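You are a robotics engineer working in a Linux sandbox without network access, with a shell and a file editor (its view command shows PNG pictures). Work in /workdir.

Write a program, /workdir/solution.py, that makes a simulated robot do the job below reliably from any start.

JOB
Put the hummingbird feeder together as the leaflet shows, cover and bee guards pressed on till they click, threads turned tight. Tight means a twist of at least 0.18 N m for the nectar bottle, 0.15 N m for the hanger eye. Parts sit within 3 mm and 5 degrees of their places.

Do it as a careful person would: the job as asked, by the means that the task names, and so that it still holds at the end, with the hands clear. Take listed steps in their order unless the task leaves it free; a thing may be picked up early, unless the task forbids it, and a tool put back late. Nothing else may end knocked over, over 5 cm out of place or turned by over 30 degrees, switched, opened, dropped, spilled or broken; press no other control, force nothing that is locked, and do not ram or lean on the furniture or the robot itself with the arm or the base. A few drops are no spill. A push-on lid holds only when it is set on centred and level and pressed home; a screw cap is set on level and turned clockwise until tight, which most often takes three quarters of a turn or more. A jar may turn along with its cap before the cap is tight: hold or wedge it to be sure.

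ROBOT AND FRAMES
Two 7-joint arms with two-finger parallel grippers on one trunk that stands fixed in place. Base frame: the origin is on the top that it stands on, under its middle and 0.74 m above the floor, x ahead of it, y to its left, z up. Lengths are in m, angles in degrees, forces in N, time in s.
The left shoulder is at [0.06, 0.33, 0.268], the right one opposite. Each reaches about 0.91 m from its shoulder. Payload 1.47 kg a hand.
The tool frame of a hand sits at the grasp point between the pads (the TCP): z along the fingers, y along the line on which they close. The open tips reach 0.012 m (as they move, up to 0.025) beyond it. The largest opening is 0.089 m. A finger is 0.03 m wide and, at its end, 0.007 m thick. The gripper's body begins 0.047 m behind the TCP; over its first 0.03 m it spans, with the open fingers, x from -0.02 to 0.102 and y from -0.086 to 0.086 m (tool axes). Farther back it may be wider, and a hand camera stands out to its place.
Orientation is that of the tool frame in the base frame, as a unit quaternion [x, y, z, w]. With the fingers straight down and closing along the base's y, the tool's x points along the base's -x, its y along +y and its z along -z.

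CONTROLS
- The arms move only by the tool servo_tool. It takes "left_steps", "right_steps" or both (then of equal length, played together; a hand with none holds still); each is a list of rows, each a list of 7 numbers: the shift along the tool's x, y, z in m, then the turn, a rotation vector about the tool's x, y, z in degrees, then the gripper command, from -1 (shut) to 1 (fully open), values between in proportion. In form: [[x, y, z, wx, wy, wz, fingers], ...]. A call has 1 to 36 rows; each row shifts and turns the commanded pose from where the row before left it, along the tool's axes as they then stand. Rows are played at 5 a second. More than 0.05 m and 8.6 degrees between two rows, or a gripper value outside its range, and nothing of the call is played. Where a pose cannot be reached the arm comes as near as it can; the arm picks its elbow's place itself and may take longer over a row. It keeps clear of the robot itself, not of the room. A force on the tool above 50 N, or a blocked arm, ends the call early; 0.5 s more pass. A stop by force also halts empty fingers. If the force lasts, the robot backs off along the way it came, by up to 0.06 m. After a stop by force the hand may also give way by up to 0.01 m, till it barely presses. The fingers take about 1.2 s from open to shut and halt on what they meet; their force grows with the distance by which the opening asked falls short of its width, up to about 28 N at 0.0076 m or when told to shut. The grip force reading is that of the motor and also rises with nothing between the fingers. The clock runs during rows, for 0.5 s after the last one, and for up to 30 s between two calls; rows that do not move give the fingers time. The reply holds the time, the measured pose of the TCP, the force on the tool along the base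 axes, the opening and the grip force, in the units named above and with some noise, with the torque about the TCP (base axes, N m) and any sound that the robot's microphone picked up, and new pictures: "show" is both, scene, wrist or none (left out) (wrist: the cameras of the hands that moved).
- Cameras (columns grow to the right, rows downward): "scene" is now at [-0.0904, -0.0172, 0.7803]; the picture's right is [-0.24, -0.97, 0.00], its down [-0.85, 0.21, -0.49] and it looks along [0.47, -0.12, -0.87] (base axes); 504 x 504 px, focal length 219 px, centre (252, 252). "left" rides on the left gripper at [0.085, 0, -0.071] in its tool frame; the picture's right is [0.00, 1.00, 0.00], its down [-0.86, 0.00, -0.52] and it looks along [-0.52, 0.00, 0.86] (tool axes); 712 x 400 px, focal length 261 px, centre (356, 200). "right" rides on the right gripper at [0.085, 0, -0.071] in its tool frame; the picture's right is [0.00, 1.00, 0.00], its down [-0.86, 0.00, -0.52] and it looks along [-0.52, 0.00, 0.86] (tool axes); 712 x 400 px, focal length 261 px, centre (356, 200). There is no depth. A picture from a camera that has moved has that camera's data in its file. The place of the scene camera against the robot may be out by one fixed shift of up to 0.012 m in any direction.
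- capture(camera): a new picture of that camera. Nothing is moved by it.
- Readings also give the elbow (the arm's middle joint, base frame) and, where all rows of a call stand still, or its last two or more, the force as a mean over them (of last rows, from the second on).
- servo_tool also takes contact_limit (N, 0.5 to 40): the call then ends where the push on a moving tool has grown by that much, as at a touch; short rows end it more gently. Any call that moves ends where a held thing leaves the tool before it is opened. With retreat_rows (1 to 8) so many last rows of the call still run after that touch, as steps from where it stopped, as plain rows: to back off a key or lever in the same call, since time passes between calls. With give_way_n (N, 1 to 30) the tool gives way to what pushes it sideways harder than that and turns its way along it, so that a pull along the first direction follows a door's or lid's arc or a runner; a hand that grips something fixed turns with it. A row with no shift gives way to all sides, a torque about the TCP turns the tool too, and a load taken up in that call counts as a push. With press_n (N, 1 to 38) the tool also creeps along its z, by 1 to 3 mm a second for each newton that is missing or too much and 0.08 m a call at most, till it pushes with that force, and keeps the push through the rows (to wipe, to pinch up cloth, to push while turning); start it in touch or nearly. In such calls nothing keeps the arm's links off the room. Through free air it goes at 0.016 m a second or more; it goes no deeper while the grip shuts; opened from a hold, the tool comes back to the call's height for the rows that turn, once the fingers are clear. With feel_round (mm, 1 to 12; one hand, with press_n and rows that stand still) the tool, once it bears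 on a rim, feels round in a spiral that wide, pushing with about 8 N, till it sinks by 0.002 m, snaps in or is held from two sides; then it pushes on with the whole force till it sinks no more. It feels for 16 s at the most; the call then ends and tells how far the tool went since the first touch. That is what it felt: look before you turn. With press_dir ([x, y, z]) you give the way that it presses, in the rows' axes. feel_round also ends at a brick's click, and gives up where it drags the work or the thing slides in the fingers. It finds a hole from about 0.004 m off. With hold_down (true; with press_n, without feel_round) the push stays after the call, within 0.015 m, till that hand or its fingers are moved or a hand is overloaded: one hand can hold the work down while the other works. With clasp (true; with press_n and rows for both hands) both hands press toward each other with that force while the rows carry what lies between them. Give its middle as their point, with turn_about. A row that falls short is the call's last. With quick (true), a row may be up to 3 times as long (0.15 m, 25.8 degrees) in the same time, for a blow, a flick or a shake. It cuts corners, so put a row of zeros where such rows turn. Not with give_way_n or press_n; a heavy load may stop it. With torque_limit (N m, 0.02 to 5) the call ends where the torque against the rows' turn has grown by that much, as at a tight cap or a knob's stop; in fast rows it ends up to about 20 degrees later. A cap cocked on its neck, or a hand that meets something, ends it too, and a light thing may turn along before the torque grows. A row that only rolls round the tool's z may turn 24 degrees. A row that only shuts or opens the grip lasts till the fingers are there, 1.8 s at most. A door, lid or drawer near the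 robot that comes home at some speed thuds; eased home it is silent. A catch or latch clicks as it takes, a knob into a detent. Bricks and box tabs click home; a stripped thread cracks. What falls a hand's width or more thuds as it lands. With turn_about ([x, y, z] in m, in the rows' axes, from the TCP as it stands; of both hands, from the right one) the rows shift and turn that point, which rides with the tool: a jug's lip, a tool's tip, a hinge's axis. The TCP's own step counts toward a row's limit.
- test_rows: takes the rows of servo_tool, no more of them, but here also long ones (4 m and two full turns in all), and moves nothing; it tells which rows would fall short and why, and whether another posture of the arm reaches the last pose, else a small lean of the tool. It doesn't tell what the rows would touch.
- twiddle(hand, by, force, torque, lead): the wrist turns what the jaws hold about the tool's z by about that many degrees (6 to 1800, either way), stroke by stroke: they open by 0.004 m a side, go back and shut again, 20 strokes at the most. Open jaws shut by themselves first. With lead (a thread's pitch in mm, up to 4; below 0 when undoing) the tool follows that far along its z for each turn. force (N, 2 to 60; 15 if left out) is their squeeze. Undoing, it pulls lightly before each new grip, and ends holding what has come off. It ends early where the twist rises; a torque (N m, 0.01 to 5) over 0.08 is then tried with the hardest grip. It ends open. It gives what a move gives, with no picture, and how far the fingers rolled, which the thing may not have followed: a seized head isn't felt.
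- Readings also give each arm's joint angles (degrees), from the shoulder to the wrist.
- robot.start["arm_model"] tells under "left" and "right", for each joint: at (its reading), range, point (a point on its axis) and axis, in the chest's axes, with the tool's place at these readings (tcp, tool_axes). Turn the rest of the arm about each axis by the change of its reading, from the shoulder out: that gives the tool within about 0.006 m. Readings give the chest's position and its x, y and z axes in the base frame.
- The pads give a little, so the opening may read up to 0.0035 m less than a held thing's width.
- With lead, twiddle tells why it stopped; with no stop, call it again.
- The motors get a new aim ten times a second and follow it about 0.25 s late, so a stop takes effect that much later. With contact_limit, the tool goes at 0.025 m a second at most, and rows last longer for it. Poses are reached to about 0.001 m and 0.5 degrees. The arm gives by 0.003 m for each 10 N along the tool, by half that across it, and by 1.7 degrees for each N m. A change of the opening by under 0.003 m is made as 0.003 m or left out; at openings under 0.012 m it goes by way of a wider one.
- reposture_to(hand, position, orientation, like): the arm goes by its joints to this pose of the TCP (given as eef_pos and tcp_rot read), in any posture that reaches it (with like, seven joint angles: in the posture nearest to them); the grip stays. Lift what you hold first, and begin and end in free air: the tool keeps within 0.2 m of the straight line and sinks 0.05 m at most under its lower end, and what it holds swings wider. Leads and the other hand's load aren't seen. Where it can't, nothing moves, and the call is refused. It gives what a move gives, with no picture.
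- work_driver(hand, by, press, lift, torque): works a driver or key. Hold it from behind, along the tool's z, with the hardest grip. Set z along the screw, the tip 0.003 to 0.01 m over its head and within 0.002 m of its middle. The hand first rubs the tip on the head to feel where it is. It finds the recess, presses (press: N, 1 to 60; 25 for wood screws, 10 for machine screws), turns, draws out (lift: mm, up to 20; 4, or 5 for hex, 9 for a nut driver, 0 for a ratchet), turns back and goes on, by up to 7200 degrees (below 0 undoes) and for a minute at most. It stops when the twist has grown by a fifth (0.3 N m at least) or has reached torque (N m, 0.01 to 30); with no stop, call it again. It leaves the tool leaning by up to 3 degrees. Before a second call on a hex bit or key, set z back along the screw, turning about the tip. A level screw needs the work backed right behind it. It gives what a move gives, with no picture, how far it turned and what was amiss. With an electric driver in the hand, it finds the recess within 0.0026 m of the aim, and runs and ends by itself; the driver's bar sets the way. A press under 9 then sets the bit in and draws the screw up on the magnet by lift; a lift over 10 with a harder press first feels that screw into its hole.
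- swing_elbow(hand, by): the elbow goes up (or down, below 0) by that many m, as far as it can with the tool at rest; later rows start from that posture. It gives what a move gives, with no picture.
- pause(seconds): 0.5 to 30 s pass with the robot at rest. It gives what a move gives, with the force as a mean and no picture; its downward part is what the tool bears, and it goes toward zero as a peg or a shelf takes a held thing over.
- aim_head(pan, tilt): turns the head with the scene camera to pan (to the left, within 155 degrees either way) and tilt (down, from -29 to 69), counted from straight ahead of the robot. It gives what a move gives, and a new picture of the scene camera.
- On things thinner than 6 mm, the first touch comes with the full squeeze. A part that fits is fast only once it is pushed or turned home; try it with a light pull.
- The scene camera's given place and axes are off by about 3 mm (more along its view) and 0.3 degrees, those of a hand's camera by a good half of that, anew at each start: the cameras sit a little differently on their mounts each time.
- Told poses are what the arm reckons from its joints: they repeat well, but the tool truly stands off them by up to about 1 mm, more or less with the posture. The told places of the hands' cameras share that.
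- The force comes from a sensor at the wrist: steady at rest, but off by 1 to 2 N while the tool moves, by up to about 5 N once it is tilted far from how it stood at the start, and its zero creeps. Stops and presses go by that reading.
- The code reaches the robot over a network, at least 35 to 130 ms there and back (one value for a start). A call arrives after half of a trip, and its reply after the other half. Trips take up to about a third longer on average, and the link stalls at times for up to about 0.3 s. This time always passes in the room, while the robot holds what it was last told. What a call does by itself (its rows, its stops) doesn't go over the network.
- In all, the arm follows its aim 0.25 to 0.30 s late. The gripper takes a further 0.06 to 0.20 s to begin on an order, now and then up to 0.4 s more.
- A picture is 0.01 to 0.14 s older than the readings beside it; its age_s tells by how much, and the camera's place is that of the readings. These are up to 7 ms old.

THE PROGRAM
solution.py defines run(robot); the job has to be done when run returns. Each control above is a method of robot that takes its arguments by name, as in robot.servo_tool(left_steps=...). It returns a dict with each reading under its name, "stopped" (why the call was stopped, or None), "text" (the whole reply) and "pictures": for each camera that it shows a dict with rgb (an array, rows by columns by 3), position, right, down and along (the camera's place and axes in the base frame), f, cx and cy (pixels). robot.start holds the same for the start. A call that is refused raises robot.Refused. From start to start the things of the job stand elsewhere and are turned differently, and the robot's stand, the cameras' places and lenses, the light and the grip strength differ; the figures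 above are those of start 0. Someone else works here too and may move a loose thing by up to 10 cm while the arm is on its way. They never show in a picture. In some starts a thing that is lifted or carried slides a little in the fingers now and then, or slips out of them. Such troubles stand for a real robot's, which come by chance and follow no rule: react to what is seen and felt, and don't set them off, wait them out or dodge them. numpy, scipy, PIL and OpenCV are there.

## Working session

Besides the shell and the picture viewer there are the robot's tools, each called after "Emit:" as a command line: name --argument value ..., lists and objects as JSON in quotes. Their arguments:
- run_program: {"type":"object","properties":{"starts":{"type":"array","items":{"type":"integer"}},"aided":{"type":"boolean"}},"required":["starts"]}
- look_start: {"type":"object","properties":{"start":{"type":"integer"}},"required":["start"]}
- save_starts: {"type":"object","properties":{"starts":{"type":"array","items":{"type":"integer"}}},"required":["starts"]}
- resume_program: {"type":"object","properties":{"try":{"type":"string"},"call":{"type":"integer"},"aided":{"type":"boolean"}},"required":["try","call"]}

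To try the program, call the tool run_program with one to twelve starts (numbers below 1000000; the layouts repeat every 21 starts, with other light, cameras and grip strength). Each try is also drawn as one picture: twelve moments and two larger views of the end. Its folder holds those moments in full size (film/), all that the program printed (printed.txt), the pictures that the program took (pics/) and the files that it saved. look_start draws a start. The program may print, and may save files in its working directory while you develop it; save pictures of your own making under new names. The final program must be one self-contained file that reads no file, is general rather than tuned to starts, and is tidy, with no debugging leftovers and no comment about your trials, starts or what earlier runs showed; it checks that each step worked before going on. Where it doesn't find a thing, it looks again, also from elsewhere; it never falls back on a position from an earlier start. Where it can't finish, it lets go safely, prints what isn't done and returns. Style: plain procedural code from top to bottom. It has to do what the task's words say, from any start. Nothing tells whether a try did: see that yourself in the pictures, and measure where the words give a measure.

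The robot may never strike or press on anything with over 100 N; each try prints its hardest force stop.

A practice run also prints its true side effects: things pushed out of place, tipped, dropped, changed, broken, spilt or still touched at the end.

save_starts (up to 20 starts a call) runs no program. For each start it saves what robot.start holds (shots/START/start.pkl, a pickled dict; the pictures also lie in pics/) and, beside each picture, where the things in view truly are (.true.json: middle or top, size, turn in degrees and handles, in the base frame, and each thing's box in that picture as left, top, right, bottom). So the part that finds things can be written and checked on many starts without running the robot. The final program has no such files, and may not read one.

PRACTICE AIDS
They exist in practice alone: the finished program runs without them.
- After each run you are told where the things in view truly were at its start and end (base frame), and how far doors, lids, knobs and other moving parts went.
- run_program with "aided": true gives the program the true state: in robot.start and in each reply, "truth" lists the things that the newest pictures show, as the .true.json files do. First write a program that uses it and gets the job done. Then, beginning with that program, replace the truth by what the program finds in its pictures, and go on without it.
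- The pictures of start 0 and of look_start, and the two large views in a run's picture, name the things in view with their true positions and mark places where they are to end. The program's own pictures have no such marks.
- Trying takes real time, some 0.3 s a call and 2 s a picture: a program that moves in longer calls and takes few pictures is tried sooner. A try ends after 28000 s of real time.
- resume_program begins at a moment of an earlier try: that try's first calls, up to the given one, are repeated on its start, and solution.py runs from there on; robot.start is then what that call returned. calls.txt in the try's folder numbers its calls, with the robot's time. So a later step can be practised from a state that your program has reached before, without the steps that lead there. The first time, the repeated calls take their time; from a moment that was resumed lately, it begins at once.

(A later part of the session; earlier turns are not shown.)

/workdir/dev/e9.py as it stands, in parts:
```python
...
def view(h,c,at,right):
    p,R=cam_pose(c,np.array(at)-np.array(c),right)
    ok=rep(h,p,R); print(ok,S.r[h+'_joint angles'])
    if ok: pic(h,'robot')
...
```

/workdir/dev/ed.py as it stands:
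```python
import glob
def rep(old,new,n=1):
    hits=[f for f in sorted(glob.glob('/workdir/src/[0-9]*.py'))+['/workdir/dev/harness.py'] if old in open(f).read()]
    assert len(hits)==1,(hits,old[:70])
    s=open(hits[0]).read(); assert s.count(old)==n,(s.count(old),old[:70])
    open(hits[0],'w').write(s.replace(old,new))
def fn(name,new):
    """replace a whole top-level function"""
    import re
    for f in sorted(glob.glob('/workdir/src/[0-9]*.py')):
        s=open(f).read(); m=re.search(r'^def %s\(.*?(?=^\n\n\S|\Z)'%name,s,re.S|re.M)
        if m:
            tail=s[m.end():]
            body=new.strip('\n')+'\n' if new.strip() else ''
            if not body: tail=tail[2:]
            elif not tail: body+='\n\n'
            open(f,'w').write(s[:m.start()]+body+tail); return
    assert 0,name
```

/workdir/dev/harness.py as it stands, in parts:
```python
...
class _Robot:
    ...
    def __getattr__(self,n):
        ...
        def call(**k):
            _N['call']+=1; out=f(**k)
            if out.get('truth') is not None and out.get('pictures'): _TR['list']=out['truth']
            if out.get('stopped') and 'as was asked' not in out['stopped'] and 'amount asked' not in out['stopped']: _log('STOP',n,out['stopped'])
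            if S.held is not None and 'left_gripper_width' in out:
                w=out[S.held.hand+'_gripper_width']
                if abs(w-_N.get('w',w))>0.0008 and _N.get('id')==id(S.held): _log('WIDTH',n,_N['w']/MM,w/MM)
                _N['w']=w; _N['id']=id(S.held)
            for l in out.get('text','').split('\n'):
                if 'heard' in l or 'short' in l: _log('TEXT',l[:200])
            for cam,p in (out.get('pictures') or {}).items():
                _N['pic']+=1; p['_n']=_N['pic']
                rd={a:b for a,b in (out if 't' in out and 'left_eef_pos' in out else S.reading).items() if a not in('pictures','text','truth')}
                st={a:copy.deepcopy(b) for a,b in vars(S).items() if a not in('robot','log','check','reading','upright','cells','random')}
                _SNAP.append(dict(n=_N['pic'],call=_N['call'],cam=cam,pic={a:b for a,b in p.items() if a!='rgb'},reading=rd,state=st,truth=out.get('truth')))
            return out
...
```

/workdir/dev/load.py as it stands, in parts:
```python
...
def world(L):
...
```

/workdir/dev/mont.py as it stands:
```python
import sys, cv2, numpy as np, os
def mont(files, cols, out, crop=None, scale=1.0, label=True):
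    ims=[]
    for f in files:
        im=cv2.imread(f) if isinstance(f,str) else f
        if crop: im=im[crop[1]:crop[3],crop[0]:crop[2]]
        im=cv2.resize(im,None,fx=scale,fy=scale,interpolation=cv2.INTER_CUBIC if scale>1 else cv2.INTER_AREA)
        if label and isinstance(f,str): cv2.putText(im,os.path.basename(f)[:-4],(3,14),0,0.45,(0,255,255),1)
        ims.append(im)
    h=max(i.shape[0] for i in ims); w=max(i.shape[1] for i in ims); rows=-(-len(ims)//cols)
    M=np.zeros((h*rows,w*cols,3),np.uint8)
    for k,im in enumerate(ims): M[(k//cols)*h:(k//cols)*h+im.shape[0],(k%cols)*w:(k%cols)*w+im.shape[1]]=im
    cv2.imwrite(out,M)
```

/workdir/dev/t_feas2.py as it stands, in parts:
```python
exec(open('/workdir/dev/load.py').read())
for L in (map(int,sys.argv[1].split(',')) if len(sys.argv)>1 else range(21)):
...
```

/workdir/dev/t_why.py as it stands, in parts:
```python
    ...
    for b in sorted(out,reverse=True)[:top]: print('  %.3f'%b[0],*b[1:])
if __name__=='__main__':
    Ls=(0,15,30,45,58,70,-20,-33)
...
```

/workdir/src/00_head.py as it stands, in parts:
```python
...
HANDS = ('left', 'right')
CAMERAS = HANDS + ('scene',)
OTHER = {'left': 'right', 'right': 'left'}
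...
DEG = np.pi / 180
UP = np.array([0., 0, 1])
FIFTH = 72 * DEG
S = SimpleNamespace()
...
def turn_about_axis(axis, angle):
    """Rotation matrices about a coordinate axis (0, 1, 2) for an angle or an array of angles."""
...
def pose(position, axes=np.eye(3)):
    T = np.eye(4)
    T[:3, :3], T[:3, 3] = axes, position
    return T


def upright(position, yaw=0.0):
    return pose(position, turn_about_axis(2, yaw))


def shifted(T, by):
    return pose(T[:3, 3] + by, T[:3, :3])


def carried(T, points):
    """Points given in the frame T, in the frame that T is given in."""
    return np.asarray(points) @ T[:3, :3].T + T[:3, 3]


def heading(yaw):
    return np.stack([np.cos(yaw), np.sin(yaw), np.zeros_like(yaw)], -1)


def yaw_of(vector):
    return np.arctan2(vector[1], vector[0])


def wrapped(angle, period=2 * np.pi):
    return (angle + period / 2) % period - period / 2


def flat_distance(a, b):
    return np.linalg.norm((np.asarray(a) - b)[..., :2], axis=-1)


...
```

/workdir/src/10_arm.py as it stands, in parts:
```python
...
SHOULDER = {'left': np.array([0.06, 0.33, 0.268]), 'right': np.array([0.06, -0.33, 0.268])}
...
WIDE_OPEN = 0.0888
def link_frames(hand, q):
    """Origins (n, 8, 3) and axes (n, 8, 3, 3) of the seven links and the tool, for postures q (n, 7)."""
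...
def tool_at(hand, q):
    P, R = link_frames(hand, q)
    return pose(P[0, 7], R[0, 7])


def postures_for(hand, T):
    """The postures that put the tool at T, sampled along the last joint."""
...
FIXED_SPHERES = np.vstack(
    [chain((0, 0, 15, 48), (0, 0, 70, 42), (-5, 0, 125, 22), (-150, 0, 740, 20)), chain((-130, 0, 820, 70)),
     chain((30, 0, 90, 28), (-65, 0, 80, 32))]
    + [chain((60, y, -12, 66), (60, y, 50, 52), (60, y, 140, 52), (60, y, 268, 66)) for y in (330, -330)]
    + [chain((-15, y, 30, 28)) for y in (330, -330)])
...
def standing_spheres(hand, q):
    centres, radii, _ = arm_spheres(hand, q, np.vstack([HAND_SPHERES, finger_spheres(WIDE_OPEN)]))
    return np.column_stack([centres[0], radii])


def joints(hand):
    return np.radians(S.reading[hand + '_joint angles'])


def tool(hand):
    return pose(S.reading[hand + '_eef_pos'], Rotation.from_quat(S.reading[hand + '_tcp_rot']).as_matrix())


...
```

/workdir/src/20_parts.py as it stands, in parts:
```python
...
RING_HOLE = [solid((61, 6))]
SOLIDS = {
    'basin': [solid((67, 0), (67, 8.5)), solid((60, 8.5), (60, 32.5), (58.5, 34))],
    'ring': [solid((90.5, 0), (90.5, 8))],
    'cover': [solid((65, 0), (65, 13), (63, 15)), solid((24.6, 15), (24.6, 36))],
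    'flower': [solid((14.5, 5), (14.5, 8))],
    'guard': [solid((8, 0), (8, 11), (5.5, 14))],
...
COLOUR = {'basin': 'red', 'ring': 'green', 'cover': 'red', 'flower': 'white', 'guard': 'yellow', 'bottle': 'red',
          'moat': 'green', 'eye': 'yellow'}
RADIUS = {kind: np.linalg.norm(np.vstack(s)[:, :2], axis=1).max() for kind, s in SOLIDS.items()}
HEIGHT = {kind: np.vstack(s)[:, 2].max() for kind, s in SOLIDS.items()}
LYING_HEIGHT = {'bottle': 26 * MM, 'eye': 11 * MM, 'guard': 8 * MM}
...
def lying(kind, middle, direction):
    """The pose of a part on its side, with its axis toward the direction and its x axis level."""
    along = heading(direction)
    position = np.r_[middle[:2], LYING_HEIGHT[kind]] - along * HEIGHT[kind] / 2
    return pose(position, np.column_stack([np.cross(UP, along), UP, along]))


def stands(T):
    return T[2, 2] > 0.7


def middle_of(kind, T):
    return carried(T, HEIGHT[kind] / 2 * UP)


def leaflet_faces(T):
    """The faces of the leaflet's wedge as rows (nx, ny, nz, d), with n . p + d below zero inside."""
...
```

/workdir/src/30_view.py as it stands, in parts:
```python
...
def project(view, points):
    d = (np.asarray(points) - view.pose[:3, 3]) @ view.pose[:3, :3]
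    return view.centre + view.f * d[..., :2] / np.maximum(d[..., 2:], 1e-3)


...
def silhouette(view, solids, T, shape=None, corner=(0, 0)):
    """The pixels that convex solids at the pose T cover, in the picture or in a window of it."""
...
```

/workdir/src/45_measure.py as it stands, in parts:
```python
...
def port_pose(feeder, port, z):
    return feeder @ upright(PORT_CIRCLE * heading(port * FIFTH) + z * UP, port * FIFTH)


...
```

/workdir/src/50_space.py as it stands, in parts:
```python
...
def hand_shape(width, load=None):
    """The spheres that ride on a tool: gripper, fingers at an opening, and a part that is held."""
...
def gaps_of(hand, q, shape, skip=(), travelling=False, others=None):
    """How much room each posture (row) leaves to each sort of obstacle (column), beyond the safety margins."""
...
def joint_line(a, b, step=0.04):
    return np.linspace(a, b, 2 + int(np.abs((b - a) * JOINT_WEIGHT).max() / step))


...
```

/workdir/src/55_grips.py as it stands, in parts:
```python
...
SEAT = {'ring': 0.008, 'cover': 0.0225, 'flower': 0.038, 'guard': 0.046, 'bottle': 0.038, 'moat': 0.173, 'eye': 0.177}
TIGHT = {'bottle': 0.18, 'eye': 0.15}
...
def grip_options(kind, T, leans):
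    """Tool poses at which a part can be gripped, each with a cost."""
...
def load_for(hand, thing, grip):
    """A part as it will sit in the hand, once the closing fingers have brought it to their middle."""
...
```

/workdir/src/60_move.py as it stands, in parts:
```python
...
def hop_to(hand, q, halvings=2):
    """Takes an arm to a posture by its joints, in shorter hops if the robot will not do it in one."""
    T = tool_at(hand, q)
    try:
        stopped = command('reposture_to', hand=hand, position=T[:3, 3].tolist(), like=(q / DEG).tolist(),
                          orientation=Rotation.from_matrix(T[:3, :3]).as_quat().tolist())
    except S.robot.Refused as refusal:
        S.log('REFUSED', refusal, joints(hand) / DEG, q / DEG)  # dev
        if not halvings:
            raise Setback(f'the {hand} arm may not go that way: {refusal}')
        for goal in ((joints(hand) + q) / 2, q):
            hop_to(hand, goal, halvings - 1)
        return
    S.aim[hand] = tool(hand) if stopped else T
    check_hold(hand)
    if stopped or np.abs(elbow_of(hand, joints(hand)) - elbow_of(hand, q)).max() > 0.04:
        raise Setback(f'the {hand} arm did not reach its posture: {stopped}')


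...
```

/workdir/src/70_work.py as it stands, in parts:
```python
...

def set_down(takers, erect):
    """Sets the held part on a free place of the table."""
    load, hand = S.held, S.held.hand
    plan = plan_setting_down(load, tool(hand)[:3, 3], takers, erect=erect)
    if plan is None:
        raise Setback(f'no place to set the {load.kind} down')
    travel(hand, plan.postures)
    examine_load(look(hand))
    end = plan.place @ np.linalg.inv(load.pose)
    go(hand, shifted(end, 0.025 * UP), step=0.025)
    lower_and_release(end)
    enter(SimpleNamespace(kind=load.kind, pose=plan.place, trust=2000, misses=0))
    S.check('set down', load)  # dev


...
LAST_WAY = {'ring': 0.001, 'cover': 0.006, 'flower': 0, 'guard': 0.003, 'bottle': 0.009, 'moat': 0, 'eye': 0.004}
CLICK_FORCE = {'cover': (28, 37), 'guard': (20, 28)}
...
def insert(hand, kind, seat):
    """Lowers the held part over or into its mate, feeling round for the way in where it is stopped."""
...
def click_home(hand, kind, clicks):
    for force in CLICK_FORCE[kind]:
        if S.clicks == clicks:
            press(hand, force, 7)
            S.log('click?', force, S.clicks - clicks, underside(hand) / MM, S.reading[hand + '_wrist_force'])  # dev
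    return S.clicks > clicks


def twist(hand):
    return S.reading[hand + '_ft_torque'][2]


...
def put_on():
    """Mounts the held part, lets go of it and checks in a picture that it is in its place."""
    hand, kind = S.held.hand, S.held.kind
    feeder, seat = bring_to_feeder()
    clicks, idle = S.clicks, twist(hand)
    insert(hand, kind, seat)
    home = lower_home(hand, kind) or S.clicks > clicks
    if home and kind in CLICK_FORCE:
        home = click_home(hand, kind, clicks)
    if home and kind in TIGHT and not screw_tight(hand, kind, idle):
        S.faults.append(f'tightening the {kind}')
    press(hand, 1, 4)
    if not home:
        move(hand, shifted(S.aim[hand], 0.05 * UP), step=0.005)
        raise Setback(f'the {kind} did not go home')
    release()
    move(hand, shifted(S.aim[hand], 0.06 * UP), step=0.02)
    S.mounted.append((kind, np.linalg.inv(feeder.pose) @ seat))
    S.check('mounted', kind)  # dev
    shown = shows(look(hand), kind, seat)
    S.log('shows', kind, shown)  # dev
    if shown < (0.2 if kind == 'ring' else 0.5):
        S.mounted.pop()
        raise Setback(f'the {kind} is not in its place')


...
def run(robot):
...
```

```bash
cd /workdir; python - <<'EOF'
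import sys; sys.path.insert(0,'dev')
from ed import *
rep("""    S.check('mounted', kind)  # dev
""","""    S.check('mounted', kind)  # dev
    if kind == 'ring':
        S.feeder_yaw = yaw_of(seat[:3, 0])
""")
EOF
cat > dev/fake.py <<'EOF'
# offline logic test: python fake.py seed...   (seed<21: true layout; else a shuffled layout with troubles)
import os; os.environ['OMP_NUM_THREADS']=os.environ['OPENBLAS_NUM_THREADS']='1'
exec(open('/workdir/dev/load.py').read())
cv2.setNumThreads(1)
import copy, traceback, io, contextlib
W=SimpleNamespace()
def size_of(t): return [(t.pose[:3,3],RADIUS[t.kind])] if stands(t.pose) else [(carried(t.pose,z*HEIGHT[t.kind]*UP),RADIUS[t.kind]) for z in (0.1,0.3,0.5,0.7,0.9)]
def room_for(t,others):
    g=[]; F=leaflet_faces(W.leaflet); low=FIXED_SPHERES[FIXED_SPHERES[:,2]<0.1]
    for p,r in size_of(t):
        p=p*[1,1,0]
        g+=[(W.table[:,2]-W.table[:,:2]@p[:2]).min()-r,(F[:,:3]@p+F[:,3]).max()-r-0.02,(flat_distance(low[:,:3],p)-low[:,3]).min()-r+0.01]
        g+=[flat_distance(p,p2)-r-(0.0905 if o.kind=='basin' and W.on else r2) for o in others if o is not t for p2,r2 in size_of(o)]
    return min(g)
def far(t): return min(flat_distance(middle_of(t.kind,t.pose),SHOULDER[h]) for h in HANDS)
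def newpose(kind,p,rng):
    y=rng.uniform(0,7); return lying(kind,p,y) if kind in('bottle','eye') else upright(np.r_[p[:2],0],y)
def make(seed):
    rng=W.rng=np.random.default_rng(seed); L=seed%21; world(L); W.table,W.leaflet,W.things=S.table,S.leaflet,S.things; W.on=[]
    if seed>=21:
        old=[middle_of(t.kind,t.pose) for t in W.things]; new=[]
        for t in sorted(W.things,key=lambda t:-RADIUS[t.kind]):
            for _ in range(3000):
                p=(middle_of(t.kind,t.pose) if t.kind=='basin' else old[rng.integers(len(old))])+rng.normal(0,0.07,3); t.pose=newpose(t.kind,p,rng)
                if room_for(t,new)>0.025 and far(t)<0.8: break
            new.append(t)
    r=rawviews(L)[0][1]; W.q={h:np.radians(r[h+'_joint angles']) for h in HANDS}; W.cmd={h:tool_at(h,W.q[h]) for h in HANDS}
    W.w=dict.fromkeys(HANDS,WIDE_OPEN); W.held=None; W.t=0; W.calls=0; W.pics=0; W.log=[]; W.twist=0; W.hits={}; W.high=0; W.sunk=0
    W.moves=set(rng.choice(40,2)) if seed>=21 else set(); W.slip=0.01 if seed>=21 and rng.random()<0.4 else 0
    W.scene={i:rawviews(L)[k][0] for i,k in ((None,0),(110,3),(-110,4),(0,5))}; W.pan=0
def log(*a): W.log.append('%5.0f '%W.t+' '.join(np.array2string(x,precision=2) if isinstance(x,np.ndarray) else '%.2f'%x if isinstance(x,float) else str(x) for x in a))
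def basin(): return next((t for t in W.things if t.kind=='basin'),None)
def truthful(f):
    keep=S.table,S.leaflet,S.things,S.mounted; S.table,S.leaflet,S.things,S.mounted=W.table,W.leaflet,W.things,W.on
    try: return f()
    finally: S.table,S.leaflet,S.things,S.mounted=keep
def collide(h,q,travel):
    p=tool_at(h,q[-1])[:3,3]; skip=[] if travel else [t for t in W.things if flat_distance(middle_of(t.kind,t.pose),p)<RADIUS[t.kind]+0.04]
    g=truthful(lambda:gaps_of(h,q,hand_shape(W.w[h],W.held if W.held and W.held.hand==h else None),skip,False,standing_spheres(OTHER[h],W.q[OTHER[h]]))).min(0)
    for n,x,lim in zip('wall leaflet floor things self fixed ownbase other'.split(),g,(0.008,0.015,0.06,0.003,0.01,0.005,0.005,0.03)):
        if x<-lim: W.hits[n]=min(W.hits.get(n,0),round(float(x+lim),3)); log('HIT',n,h,float(x+lim),p)
def drop(h):
    ld=W.held; T=tool_at(h,W.q[h])@ld.pose; W.held=None; b=basin()
    if b and T[2,2]>0.99 and abs(T[2,3]-SEAT.get(ld.kind,9))<0.012 and seat_here(ld.kind,T): 
        if ld.kind in TIGHT and W.twist==0: W.loose=ld; W.screwed=T; return
        W.on.append((ld.kind,np.linalg.inv(b.pose)@T)); W.twist=0; W.sunk=0; return
    t=SimpleNamespace(kind=ld.kind,pose=upright(T[:3,3]*[1,1,0],yaw_of(T[:3,0])) if T[2,2]>0.95 else lying(ld.kind,middle_of(ld.kind,T),yaw_of(T[:3,2])) if ld.kind in LYING_HEIGHT else upright(T[:3,3]*[1,1,0]))
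    if carried(T,np.vstack(SOLIDS[ld.kind]))[:,2].min()>0.01:
        for k in range(999):
            t.pose=newpose(t.kind,T[:3,3]+W.rng.normal(0,0.01+k*0.001,3),W.rng)
            if room_for(t,W.things)>0.005: break
        log('FELL',t.kind,T[:3,3],t.pose[:3,3])
    W.things.append(t)
def seat_here(kind,T):
    b=basin()
    if b is None or kind=='basin': return False
    return min(flat_distance(T[:3,3],port_pose(b.pose,k,0)[:3,3] if kind in('flower','guard') else b.pose[:3,3]) for k in range(5))<0.003
class Refused(Exception): pass
class Fake:
    Refused=Refused
    def read(s,stopped=None,text='',pics=None):
        r=dict(t=W.t,stopped=stopped,text=text,pictures=pics or {}); W.calls+=1
        if W.calls>4000: raise RuntimeError('too many calls')
        for h in HANDS:
            T=tool_at(h,W.q[h]); r.update({h+'_eef_pos':T[:3,3],h+'_tcp_rot':Rotation.from_matrix(T[:3,:3]).as_quat(),h+'_joint angles':W.q[h]/DEG,h+'_gripper_width':W.w[h],h+'_ft_torque':[0,0,W.twist],h+'_wrist_force':[0,0,0]})
        return r
    def pic(s,cam):
        W.pics+=1
        if cam=='scene':
            c=W.scene[0]; R=turn_about_axis(2,W.pan*DEG); o=np.array([-0.15,0,0])
            return dict(rgb=np.full((504,504,3),120,np.uint8),f=219,cx=252,cy=252,position=o+R@(c['position']-o),right=R@c['right'],down=R@c['down'],along=R@c['along'])
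        return dict(rgb=np.full((400,712,3),120,np.uint8),f=261,cx=356,cy=200)
    def capture(s,camera):
        if W.pics-14 in W.moves and S.held is None:
            p=tool_at(camera,W.q[camera])[:3,3]; t=min(W.things,key=lambda t:flat_distance(t.pose[:3,3],p)); old=t.pose
            for _ in range(99):
                t.pose=shifted(old,heading(W.rng.uniform(0,7))*W.rng.uniform(0.04,0.1))
                if room_for(t,W.things)>0.02 and far(t)<0.8 and not(t.kind=='basin' and W.on): log('MOVED',t.kind,t.pose[:3,3]); break
            else: t.pose=old
        return dict(pictures={camera:s.pic(camera)})
    def aim_head(s,pan,tilt): W.pan=pan; W.t+=2; return s.read(pics={'scene':s.pic('scene')})
    def slip(s,h):
        if W.held and W.held.hand==h and W.rng.random()<W.slip*3: drop(h); W.w[h]=0; return 'the held thing left the tool'
    def reposture_to(s,hand,position,orientation,like):
        q=np.radians(like); line=joint_line(W.q[hand],q); collide(hand,line,True); W.t+=0.8+np.abs(q-W.q[hand]).max()/0.9
        if W.held and W.held.hand==hand: W.high=max(W.high,link_frames(hand,line)[0][:,7,2].max())
        W.q[hand]=q; W.cmd[hand]=tool_at(hand,q); return s.read(s.slip(hand))
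    def put(s,h,T):
        fam=postures_for(h,T)
        if len(fam):
            d=np.linalg.norm(fam-W.q[h],axis=1)
            if d.min()<0.9: W.q[h]=fam[d.argmin()]; return True
    def servo_tool(s,left_steps=None,right_steps=None,contact_limit=None,press_n=None,torque_limit=None):
        h='left' if left_steps else 'right'; rows=left_steps or right_steps; stopped=None; text=''; qs=[W.q[h]]; W.t+=0.6; ld=W.held if W.held and W.held.hand==h else None
        for row in rows:
            assert np.linalg.norm(row[:3])<=0.05 and (np.linalg.norm(row[3:6])<=8.6 or (abs(row[3])+abs(row[4])<1e-3 and abs(row[5])<=24) or log('BIGTURN',row)),row
            W.t+=0.2; T=W.cmd[h]=W.cmd[h]@pose(row[:3],Rotation.from_rotvec(np.radians(row[3:6])).as_matrix())
            if ld:
                P=T@ld.pose; k=ld.kind; seated=seat_here(k,P)
                if seated and press_n and k in CLICK_FORCE and press_n>=20 and not W.sunk: W.sunk=LAST_WAY[k]; text='snap'
                if seated and press_n and k in TIGHT:
                    W.sunk=min(LAST_WAY[k],W.sunk+row[5]/360*0.004)
                    if W.sunk==LAST_WAY[k]: W.twist=0.3; stopped='torque' if torque_limit else None
                gap=P[2,3]-(SEAT[k]+LAST_WAY[k]*(k!='ring')-W.sunk) if seated else carried(P,np.vstack(SOLIDS[k]))[:,2].min()
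                if press_n or (gap<-1e-4 and contact_limit): T=W.cmd[h]=shifted(T,-min(gap,0.01)*UP); stopped=stopped or (None if press_n else 'touch')
            if not s.put(h,T): log('SHORT',h,T[:3,3],W.q[h]/DEG)
            qs.append(W.q[h])
            if stopped: break
        want=(rows[-1][6]+1)/2*WIDE_OPEN; T=tool_at(h,W.q[h]); collide(h,np.array(qs),False)
        if ld and want>ld.width: drop(h); ld=None
        if not ld:
            W.w[h]=want
            if want==0 and getattr(W,'loose',None): W.held=W.loose; W.loose=None; W.held.pose=np.linalg.inv(T)@W.screwed; W.w[h]=W.held.width
            elif want==0:
                for t in W.things:
                    if any(np.abs(o.tool-T)[:3,3].max()<0.005 for o in grip_options(t.kind,t.pose,[round(np.arcsin(np.clip(T[2,0],-1,1))/DEG),W.lean])):
                        W.held=load_for(h,t,T); W.w[h]=W.held.width; W.things=[x for x in W.things if x is not t]; break
        if stopped: W.cmd[h]=T
        return s.read(stopped,text)
def all_parts(): return [(t.kind,t.pose) for t in W.things]+[(k,basin().pose@T) for k,T in W.on]
def colour_mask(view,colour):
    m=np.zeros(view.rgb.shape[:2],bool)
    for k,T in all_parts():
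        if COLOUR[k]==colour: m|=silhouette(view,SOLIDS[k],T)&~(silhouette(view,RING_HOLE,T) if k=='ring' else np.False_)
    return m
def nearest(view,kind,T,d):
    for k,P in all_parts():
        if k==kind and np.linalg.norm(middle_of(k,P)-middle_of(k,T))<d and np.abs(project(view,middle_of(k,P))/view.centre-1).max()<0.9: return P
def has_socket(view,T): return nearest(view,'cover',T,0.05) is not None
def measure(view,kind,T,reach):
    P=nearest(view,kind,T,0.012); return (T,0) if P is None else (P,0.9)
def shows(view,kind,T): return float(nearest(view,kind,T,0.008) is not None)
def measure_load(view,load): return load.pose,0.9
def measure_feeder(view,T,kind,port):
    P=basin().pose
    if flat_distance(P[:3,3],T[:3,3])>0.012: return None
    top=[x for k,x in W.on if k in('ring','cover')]
    if top:
        P=upright(P[:3,3],yaw_of(T[:3,0])+wrapped(yaw_of((P@top[-1])[:3,0])-yaw_of(T[:3,0]),FIFTH))
        W.on[:]=[(k,np.linalg.inv(P)@basin().pose@x) for k,x in W.on]; basin().pose=P; return P
    return upright(P[:3,3],yaw_of(T[:3,0]))
def calibrate(hand,view): pass
def find_table(v): return W.table
def find_leaflet(v): return W.leaflet
def _wrap(name,show):
    f=globals()[name]
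    def g(*a,**k):
        log('>',name,*show(*a,**k))
        try: return f(*a,**k)
        except Setback as e:
            if not getattr(e,'told',0):
                log('SETBACK',e); e.told=1; W.setbacks.append(str(e)); pickle.dump({a:b for a,b in vars(S).items() if a not in('robot','log','check')},open('/workdir/tmp/fake/%d_%d.pkl'%(W.seed,len(W.setbacks)),'wb'))
            raise
    globals()[name]=g
def _pk(t,p): W.lean=p.lean; return t.kind,t.pose[:2,3],p.hand,'lean',p.lean,'cost',float(p.cost),(p.postures[0]/DEG).astype(int)
_wrap('pick_up',_pk); _wrap('set_down',lambda t,e:(list(t),e)); _wrap('put_on',lambda:(S.held.kind,S.held.hand)); _wrap('search',lambda k:(k,)); _wrap('mount',lambda k:(k,'=====')); _wrap('shift',lambda t,h:(t.kind,t.pose[:3,3])); _wrap('recover',lambda:())
_wrap('follow',lambda h,p:(h,len(p)-1,(p[-1]/DEG).astype(int)))
def trial(seed):
    make(seed); W.seed=seed; W.setbacks=[]; W.loose=None; R=Fake(); R.start=R.read(pics={c:R.pic(c) for c in CAMERAS}); S.log=S.check=lambda *a:None; t0=time.process_time(); out=io.StringIO()
    try:
        with contextlib.redirect_stdout(out): run(R)
    except Exception: log(traceback.format_exc()); W.setbacks.append('EXC '+traceback.format_exc()[-300:])
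    open('/workdir/tmp/fake/%d.txt'%seed,'w').write('\n'.join(W.log)+'\n')
    sb={}; [sb.__setitem__(x,sb.get(x,0)+1) for x in W.setbacks]
    return '%d %s n=%d t=%.0f cpu=%.0f high=%.2f shifts=%d search=%d %s %s'%(seed,'ok' if len(W.on)==15 else 'FAIL',len(W.on),W.t,time.process_time()-t0,W.high,sum('> shift' in l for l in W.log),sum('> search' in l for l in W.log),W.hits or '',sb or '')
if __name__=='__main__':
    os.makedirs('/workdir/tmp/fake',exist_ok=True)
    from multiprocessing import Pool
    seeds=[s for a in sys.argv[1:] for s in (range(*map(int,a.split(':'))) if ':' in a else [int(a)])]
    with Pool(2) as p:
        for r in p.imap(trial,seeds): print(r,flush=True)
EOF
cd dev; timeout 560 python fake.py 14 5
```

```text
14 ok n=15 t=606 cpu=20 high=0.27 shifts=2 search=0  
5 ok n=15 t=661 cpu=23 high=0.27 shifts=5 search=0  
```

```bash
cd /workdir
cd dev; timeout 575 python fake.py 0:21 | cut -c1-260
```

```text
0 ok n=15 t=759 cpu=29 high=0.30 shifts=5 search=0  {'the right arm did not get through: None': 4}
1 ok n=15 t=624 cpu=32 high=0.70 shifts=2 search=0 {'leaflet': -0.022} 
2 FAIL n=11 t=1355 cpu=50 high=0.16 shifts=1 search=12  {'the guard is nowhere to be seen': 12}
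3 ok n=15 t=679 cpu=26 high=0.27 shifts=4 search=0 {'ownbase': -0.006} 
4 ok n=15 t=692 cpu=40 high=0.32 shifts=4 search=0  {'no free way for the left arm': 1}
5 ok n=15 t=661 cpu=23 high=0.27 shifts=5 search=0  
6 ok n=15 t=719 cpu=37 high=0.27 shifts=5 search=0  {'the right arm did not get through: None': 1}
7 ok n=15 t=864 cpu=83 high=1.01 shifts=5 search=0 {'fixed': -0.011} {'the ring cannot be mounted with this grip': 1, 'the guard needs another grip': 1, 'the eye is out of reach': 2}
8 FAIL n=11 t=1399 cpu=51 high=0.22 shifts=1 search=12  {'the guard is nowhere to be seen': 12}
9 FAIL n=11 t=1492 cpu=54 high=0.16 shifts=2 search=12  {'the guard is nowhere to be seen': 12}
10 ok n=15 t=758 cpu=56 high=0.93 shifts=4 search=0  {'the right arm did not get through: None': 1, 'no free way for the right arm': 4, 'the bottle needs another grip': 1}
11 ok n=15 t=618 cpu=19 high=0.27 shifts=2 search=0  
12 ok n=15 t=713 cpu=25 high=0.32 shifts=5 search=0  
13 FAIL n=6 t=255 cpu=25 high=0.17 shifts=13 search=0  {'the flower is out of reach': 13}
14 ok n=15 t=606 cpu=19 high=0.27 shifts=2 search=0  
15 ok n=15 t=658 cpu=29 high=0.29 shifts=3 search=0  
16 ok n=15 t=745 cpu=37 high=0.47 shifts=4 search=0 {'fixed': -0.003} 
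17 ok n=15 t=641 cpu=23 high=0.27 shifts=3 search=0  
18 ok n=15 t=633 cpu=22 high=0.27 shifts=3 search=0  
19 FAIL n=0 t=74 cpu=11 high=0.14 shifts=0 search=0  {'the ring cannot be mounted with this grip': 1, 'the feeder is out of reach for the ring': 11}
20 ok n=15 t=664 cpu=27 high=0.47 shifts=3 search=0  
```

```bash
cd /workdir/dev; cat > t.py <<'EOF'
from load import *
for L in range(21):
    if len(TRUTH[L])!=17: print(L,len(TRUTH[L]),sorted(t['kind'] for t in TRUTH[L]))
EOF
python t.py; for s in 86 92 93; do grep -E "mount |guard" ../runs/019_start$s/log.txt | grep -E "pick_up|mount ring|SETB|search" | cut -c1-330| head -9; done; grep -B2 -A1 -E "SHORT" ../tmp/fake/0.txt | head -20; grep -B4 HIT ../tmp/fake/1.txt | head -20; tail -32 ../tmp/fake/19.txt | head -12
```

```text
2 16 ['basin', 'bottle', 'cover', 'eye', 'flower', 'flower', 'flower', 'flower', 'flower', 'guard', 'guard', 'guard', 'guard', 'leaflet', 'moat', 'ring']
8 16 ['basin', 'bottle', 'cover', 'eye', 'flower', 'flower', 'flower', 'flower', 'flower', 'guard', 'guard', 'guard', 'guard', 'leaflet', 'moat', 'ring']
9 16 ['basin', 'bottle', 'cover', 'eye', 'flower', 'flower', 'flower', 'flower', 'flower', 'guard', 'guard', 'guard', 'guard', 'leaflet', 'moat', 'ring']
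12 16 ['basin', 'bottle', 'cover', 'eye', 'flower', 'flower', 'flower', 'flower', 'flower', 'guard', 'guard', 'guard', 'guard', 'guard', 'moat', 'ring']
13 16 ['basin', 'bottle', 'cover', 'eye', 'flower', 'flower', 'flower', 'flower', 'flower', 'guard', 'guard', 'guard', 'guard', 'leaflet', 'moat', 'ring']
16 16 ['basin', 'bottle', 'cover', 'eye', 'flower', 'flower', 'flower', 'flower', 'flower', 'guard', 'guard', 'guard', 'guard', 'guard', 'moat', 'ring']
  25.3 c18 p10 > mount ring ========= ((ri 64 12) (gu 38 16) (fl 80 6) (gu 39 24) (gu 51 28) (fl 32 25) (fl 51 21) (fl 74 35) (fl 65 29) (mo 88 19) (ba 35 4) (fl 115 -41) (gu -1 22) (gu 18 3) (co 13 17) (bo 24 32) (ey 22 38))
  36.0 c27 p13 > mount ring ========= ((ri 66 11) (ba 44 15) (mo 87 29) (gu 41 26) (fl 54 27) (fl 63 34) (fl 34 36) (fl 74 30) (fl 82 21) (co 23 19) (gu 25 37) (gu 15 9) (gu 34 30) (bo 24 1) (ey 31 -5))
 320.0 c211 p37 > pick_up guard [0.34,0.3] right lean 0 cost 0.6 [67.8,47.4,-0.3,69.7,0.2,62.9,31.5]
 366.0 c236 p40 > pick_up guard [0.41,0.26] right lean 0 cost 1.44 [58.2,48.2,-1.1,68.3,0.9,63.5,-51.]
 400.3 c260 p43 > pick_up guard [0.25,0.37] left lean 0 cost 2.01 [-91.6,-18.6,65.,149.9,-154.,-41.2,6.]
 449.1 c296 p45 > pick_up guard [0.62,0.2] left lean 0 cost 0.152 [15.5,33.6,-1.6,93.,1.1,53.4,151.5]
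 482.4 c320 p48 > pick_up guard [0.15,0.09] right lean 0 cost 0.805 [81.,8.,-1.3,131.5,0.3,40.5,151.5]
 526.8 c348 p51 > search guard
 528.1 c349 p52 SETBACK the guard is out of reach
 528.1 c349 p52 SETBACK the guard is out of reach
  27.7 c21 p11 > mount ring ========= ((ri 62 8) (fl 76 5) (fl 76 12) (ba 41 20) (fl 49 34) (fl 71 34) (mo 70 23) (gu 20 31) (gu 19 15) (fl 25 35) (co 30 -8) (gu 23 15) (fl 115 -42) (bo -5 25) (gu 6 10) (gu 16 -3) (ey 12 -2))
 363.2 c251 p42 > pick_up guard [0.2,0.31] right lean 0 cost 0.789 [76.7,40.,-0.1,82.4,0.1,57.6,-31.5]
 399.4 c277 p45 > pick_up guard [0.23,0.15] right lean 0 cost 0.384 [75.2,16.2,-2.6,120.1,1.,43.7,72.]
 431.8 c301 p48 > pick_up guard [0.19,0.15] right lean 0 cost 0.151 [74.6,14.8,2.7,122.,-1.,43.1,78.]
 464.9 c325 p51 > pick_up guard [0.16,-0.03] right lean 0 cost 0.551 [76.7,-16.2,-0.3,158.4,-0.1,37.8,94.5]
 499.3 c349 p54 > pick_up guard [0.07,0.1] right lean 0 cost 0.464 [78.6,0.3,12.8,141.2,-0.1,38.5,37.5]
   79 > set_down ['left', 'right'] True
   79 > follow right 1 [ 43  -7   0 139  -3  65  -9]
   84 SHORT right [ 0.3  -0.12  0.08] [ 35.13  -3.19   7.58 142.45  -3.61  58.43  -9.  ]
   84 SETBACK the right arm did not get through: None
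--
   85 > set_down ['right'] True
   85 > follow right 1 [ 43  -7   0 139  -3  65  -9]
   88 SHORT right [ 0.3  -0.12  0.08] [ 35.13  -3.19   7.58 142.45  -3.61  58.43  -9.  ]
   88 SETBACK the right arm did not get through: None
--
   89 > set_down ['right'] True
   89 > follow right 1 [ 46  -9   0 142 -10  63 -25]
   94 SHORT right [ 0.3  -0.12  0.06] [ 85.15  -0.42 -39.15 146.16 -12.63  50.27 -22.5 ]
   94 SHORT right [ 0.3  -0.12  0.06] [ 85.15  -0.42 -39.15 146.16 -12.63  50.27 -22.5 ]
   99 > mount cover =====
--
  666 > put_on eye right
  666 > follow right 2 [  0  -2  16 111   0  69 -67]
  670 SHORT right [ 0.51 -0.17  0.27] [  0.38  -2.02  16.34 111.98   0.61  69.96 -67.5 ]
  670 SETBACK the right arm did not get through: None
  410 > follow left 1 [ 70 -43   0 111   0 112 137]
  412 > follow right 1 [ 47  10   3 156 -73 -40  34]
  424 > set_down ['left', 'right'] True
  424 > follow right 3 [114   3  43 130 -54  64 -54]
  439 HIT leaflet right -0.01 [-0.28 -0.04  0.09]
  441 HIT leaflet right -0.02 [-0.28 -0.04  0.09]
  442 HIT leaflet right -0.02 [-0.28 -0.04  0.09]
  443 SHORT right [-0.28 -0.04  0.19] [169.07   4.06 -11.25 131.28 -53.23  60.45 -54.  ]
  443 SHORT right [-0.28 -0.04  0.21] [169.07   4.06 -11.25 131.28 -53.23  60.45 -54.  ]
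  443 HIT leaflet right -0.02 [-0.28 -0.04  0.16]
  443 > pick_up bottle [-0.28 -0.03] right lean 0 cost 0.64 [104  -7  31 124   4  62 -16]
  444 SHORT right [-0.28 -0.04  0.21] [169.07   4.06 -11.25 131.28 -53.23  60.45 -54.  ]
  444 HIT leaflet right -0.02 [-0.28 -0.04  0.16]
  444 > follow right 1 [104  -7  31 124   4  62 -16]
  444 HIT leaflet right -0.02 [-0.26 -0.03  0.23]
   58 > mount ring =====
   58 SETBACK the feeder is out of reach for the ring
   58 > recover
   60 > mount ring =====
   60 SETBACK the feeder is out of reach for the ring
   60 > recover
   61 > mount ring =====
   61 SETBACK the feeder is out of reach for the ring
   61 > recover
   63 > mount ring =====
   63 SETBACK the feeder is out of reach for the ring
   63 > recover
```

```bash
cd /workdir/dev; for s in 0 5 6 12 7 10 1; do echo "== $s"; grep -E "> shift|SETB" ../tmp/fake/$s.txt | cut -c1-70 | tr '\n' ';'; echo; done; grep -E "> shift" ../tmp/fake/13.txt | head -2;  grep -A14 "mount eye" ../tmp/fake/7.txt | tail -32 | cut -c1-120; grep -A12 "mount bottle" ../tmp/fake/10.txt | head -40 | cut -c1-120
```

```text
== 0
   69 > shift cover [ 0.77 -0.24  0.  ];   84 SETBACK the right arm did not get through: None;   88 SETBACK the right arm did not get through: None;  411 > shift guard [ 0.93 -0.3   0.  ];  463 > shift bottle [ 0.62 -0.01  0.03];  602 > shift eye [ 0.81 -0.02  0.01];  630 > shift eye [ 0.64 -0.02  0.01];  670 SETBACK the right arm did not get through: None;  697 SETBACK the right arm did not get through: None;
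== 5
  187 > shift flower [ 0.79 -0.34  0.  ];  238 > shift flower [ 0.8  -0.26  0.  ];  428 > shift bottle [ 0.42 -0.09  0.03];  532 > shift moat [ 0.78 -0.49  0.  ];  583 > shift eye [ 0.21 -0.15  0.01];
== 6
   43 SETBACK the right arm did not get through: None;  249 > shift flower [ 0.8  -0.39  0.  ];  359 > shift guard [ 0.07  0.03 -0.  ];  480 > shift bottle [ 0.12 -0.17  0.03];  622 > shift eye [0.11 0.12 0.01];  642 > shift eye [0.25 0.01 0.01];
== 12
   71 > shift cover [ 0.24  0.37 -0.  ];  348 > shift guard [0.08 0.43 0.  ];  467 > shift bottle [0.21 0.51 0.03];  608 > shift eye [0.42 0.29 0.01];  634 > shift eye [ 0.27 -0.02  0.01];
== 7
   45 SETBACK the ring cannot be mounted with this grip;   55 > shift basin [ 0.32 -0.09  0.  ];  538 SETBACK the guard needs another grip;  618 > shift bottle [0.33 0.06 0.03];  773 > shift eye [0.23 0.13 0.01];  773 SETBACK the eye is out of reach;  774 > shift eye [0.23 0.13 0.01];  774 SETBACK the eye is out of reach;  776 > shift eye [0.24 0.15 0.01];
== 10
   50 SETBACK the right arm did not get through: None;   50 SETBACK no free way for the right arm;   50 SETBACK no free way for the right arm;   52 SETBACK no free way for the right arm;   52 SETBACK no free way for the right arm;  308 > shift flower [0.79 0.22 0.  ];  525 > shift bottle [-0.18 -0.03  0.03];  535 SETBACK the bottle needs another grip;  537 > shift bottle [-0.18  0.13  0.03];  674 > shift eye [0.18 0.2  0.01];
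== 1
  409 > shift bottle [0.07 0.23 0.03];  553 > shift eye [0.31 0.   0.01];
  107 > shift flower [ 0.48 -0.02  0.  ]
  236 > shift flower [ 0.48 -0.02  0.  ]
  773 > mount eye =====
  773 > shift eye [0.23 0.13 0.01]
  773 SETBACK the eye is out of reach
  773 > recover
  774 > mount eye =====
  774 > shift eye [0.23 0.13 0.01]
  774 SETBACK the eye is out of reach
  774 > recover
  776 > mount eye =====
  776 > shift eye [0.24 0.15 0.01]
  776 > pick_up eye [0.24 0.15] left lean -33 cost 3.84 [ 55   1  16 140 -20  70 -43]
  777 > follow right 1 [154   0   0  94   0  84  59]
  778 > follow left 2 [ 55   1  16 140 -20  70 -43]
  793 > set_down ['left', 'right'] True
  793 > follow left 1 [  34   29    8  108   35   87 -147]
  807 > pick_up eye [ 0.22 -0.05] right lean 0 cost 0.60 [ 58 -23  -1 156  -1  47 -51]
  808 > follow left 1 [  28  -20    0  115    0   84 -137]
  809 > follow right 3 [ 58 -23  -1 156  -1  47 -51]
  822 > put_on eye right
  822 > follow right 4 [  63    7   80  108   -7   70 -105]
  525 > mount bottle =====
  525 > shift bottle [-0.18 -0.03  0.03]
  525 > pick_up bottle [-0.18 -0.03] right lean 45 cost 0.94 [  86   67   53   52  -21  114 -139]
  525 > follow left 1 [ 140  -43    0  111    0  112 -111]
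  527 > follow right 3 [  86   67   53   52  -21  114 -139]
  535 SETBACK the bottle needs another grip
  535 > recover
  537 > mount bottle =====
  537 > shift bottle [-0.18  0.13  0.03]
  537 > pick_up bottle [-0.18  0.13] left lean 45 cost 1.93 [ 143   52  -35   71   27  114 -154]
  537 > follow right 2 [  70  -14    0   91    0  102 -137]
  541 > follow left 2 [ 143   52  -35   71   27  114 -154]
  552 > set_down ['left', 'right'] True
  552 > follow left 1 [147  21  -1 101  -3 102  -4]
  567 > pick_up bottle [-0.23  0.12] left lean 0 cost 0.17 [144 -27   0 142   0  64 -11]
  568 > follow left 1 [144 -27   0 142   0  64 -11]
  579 > put_on bottle left
  579 > follow right 1 [  28  -14    0   91    0  102 -137]
  580 > follow left 2 [ 37 -48  11 156   8  71 102]
  645 > mount moat =====
```

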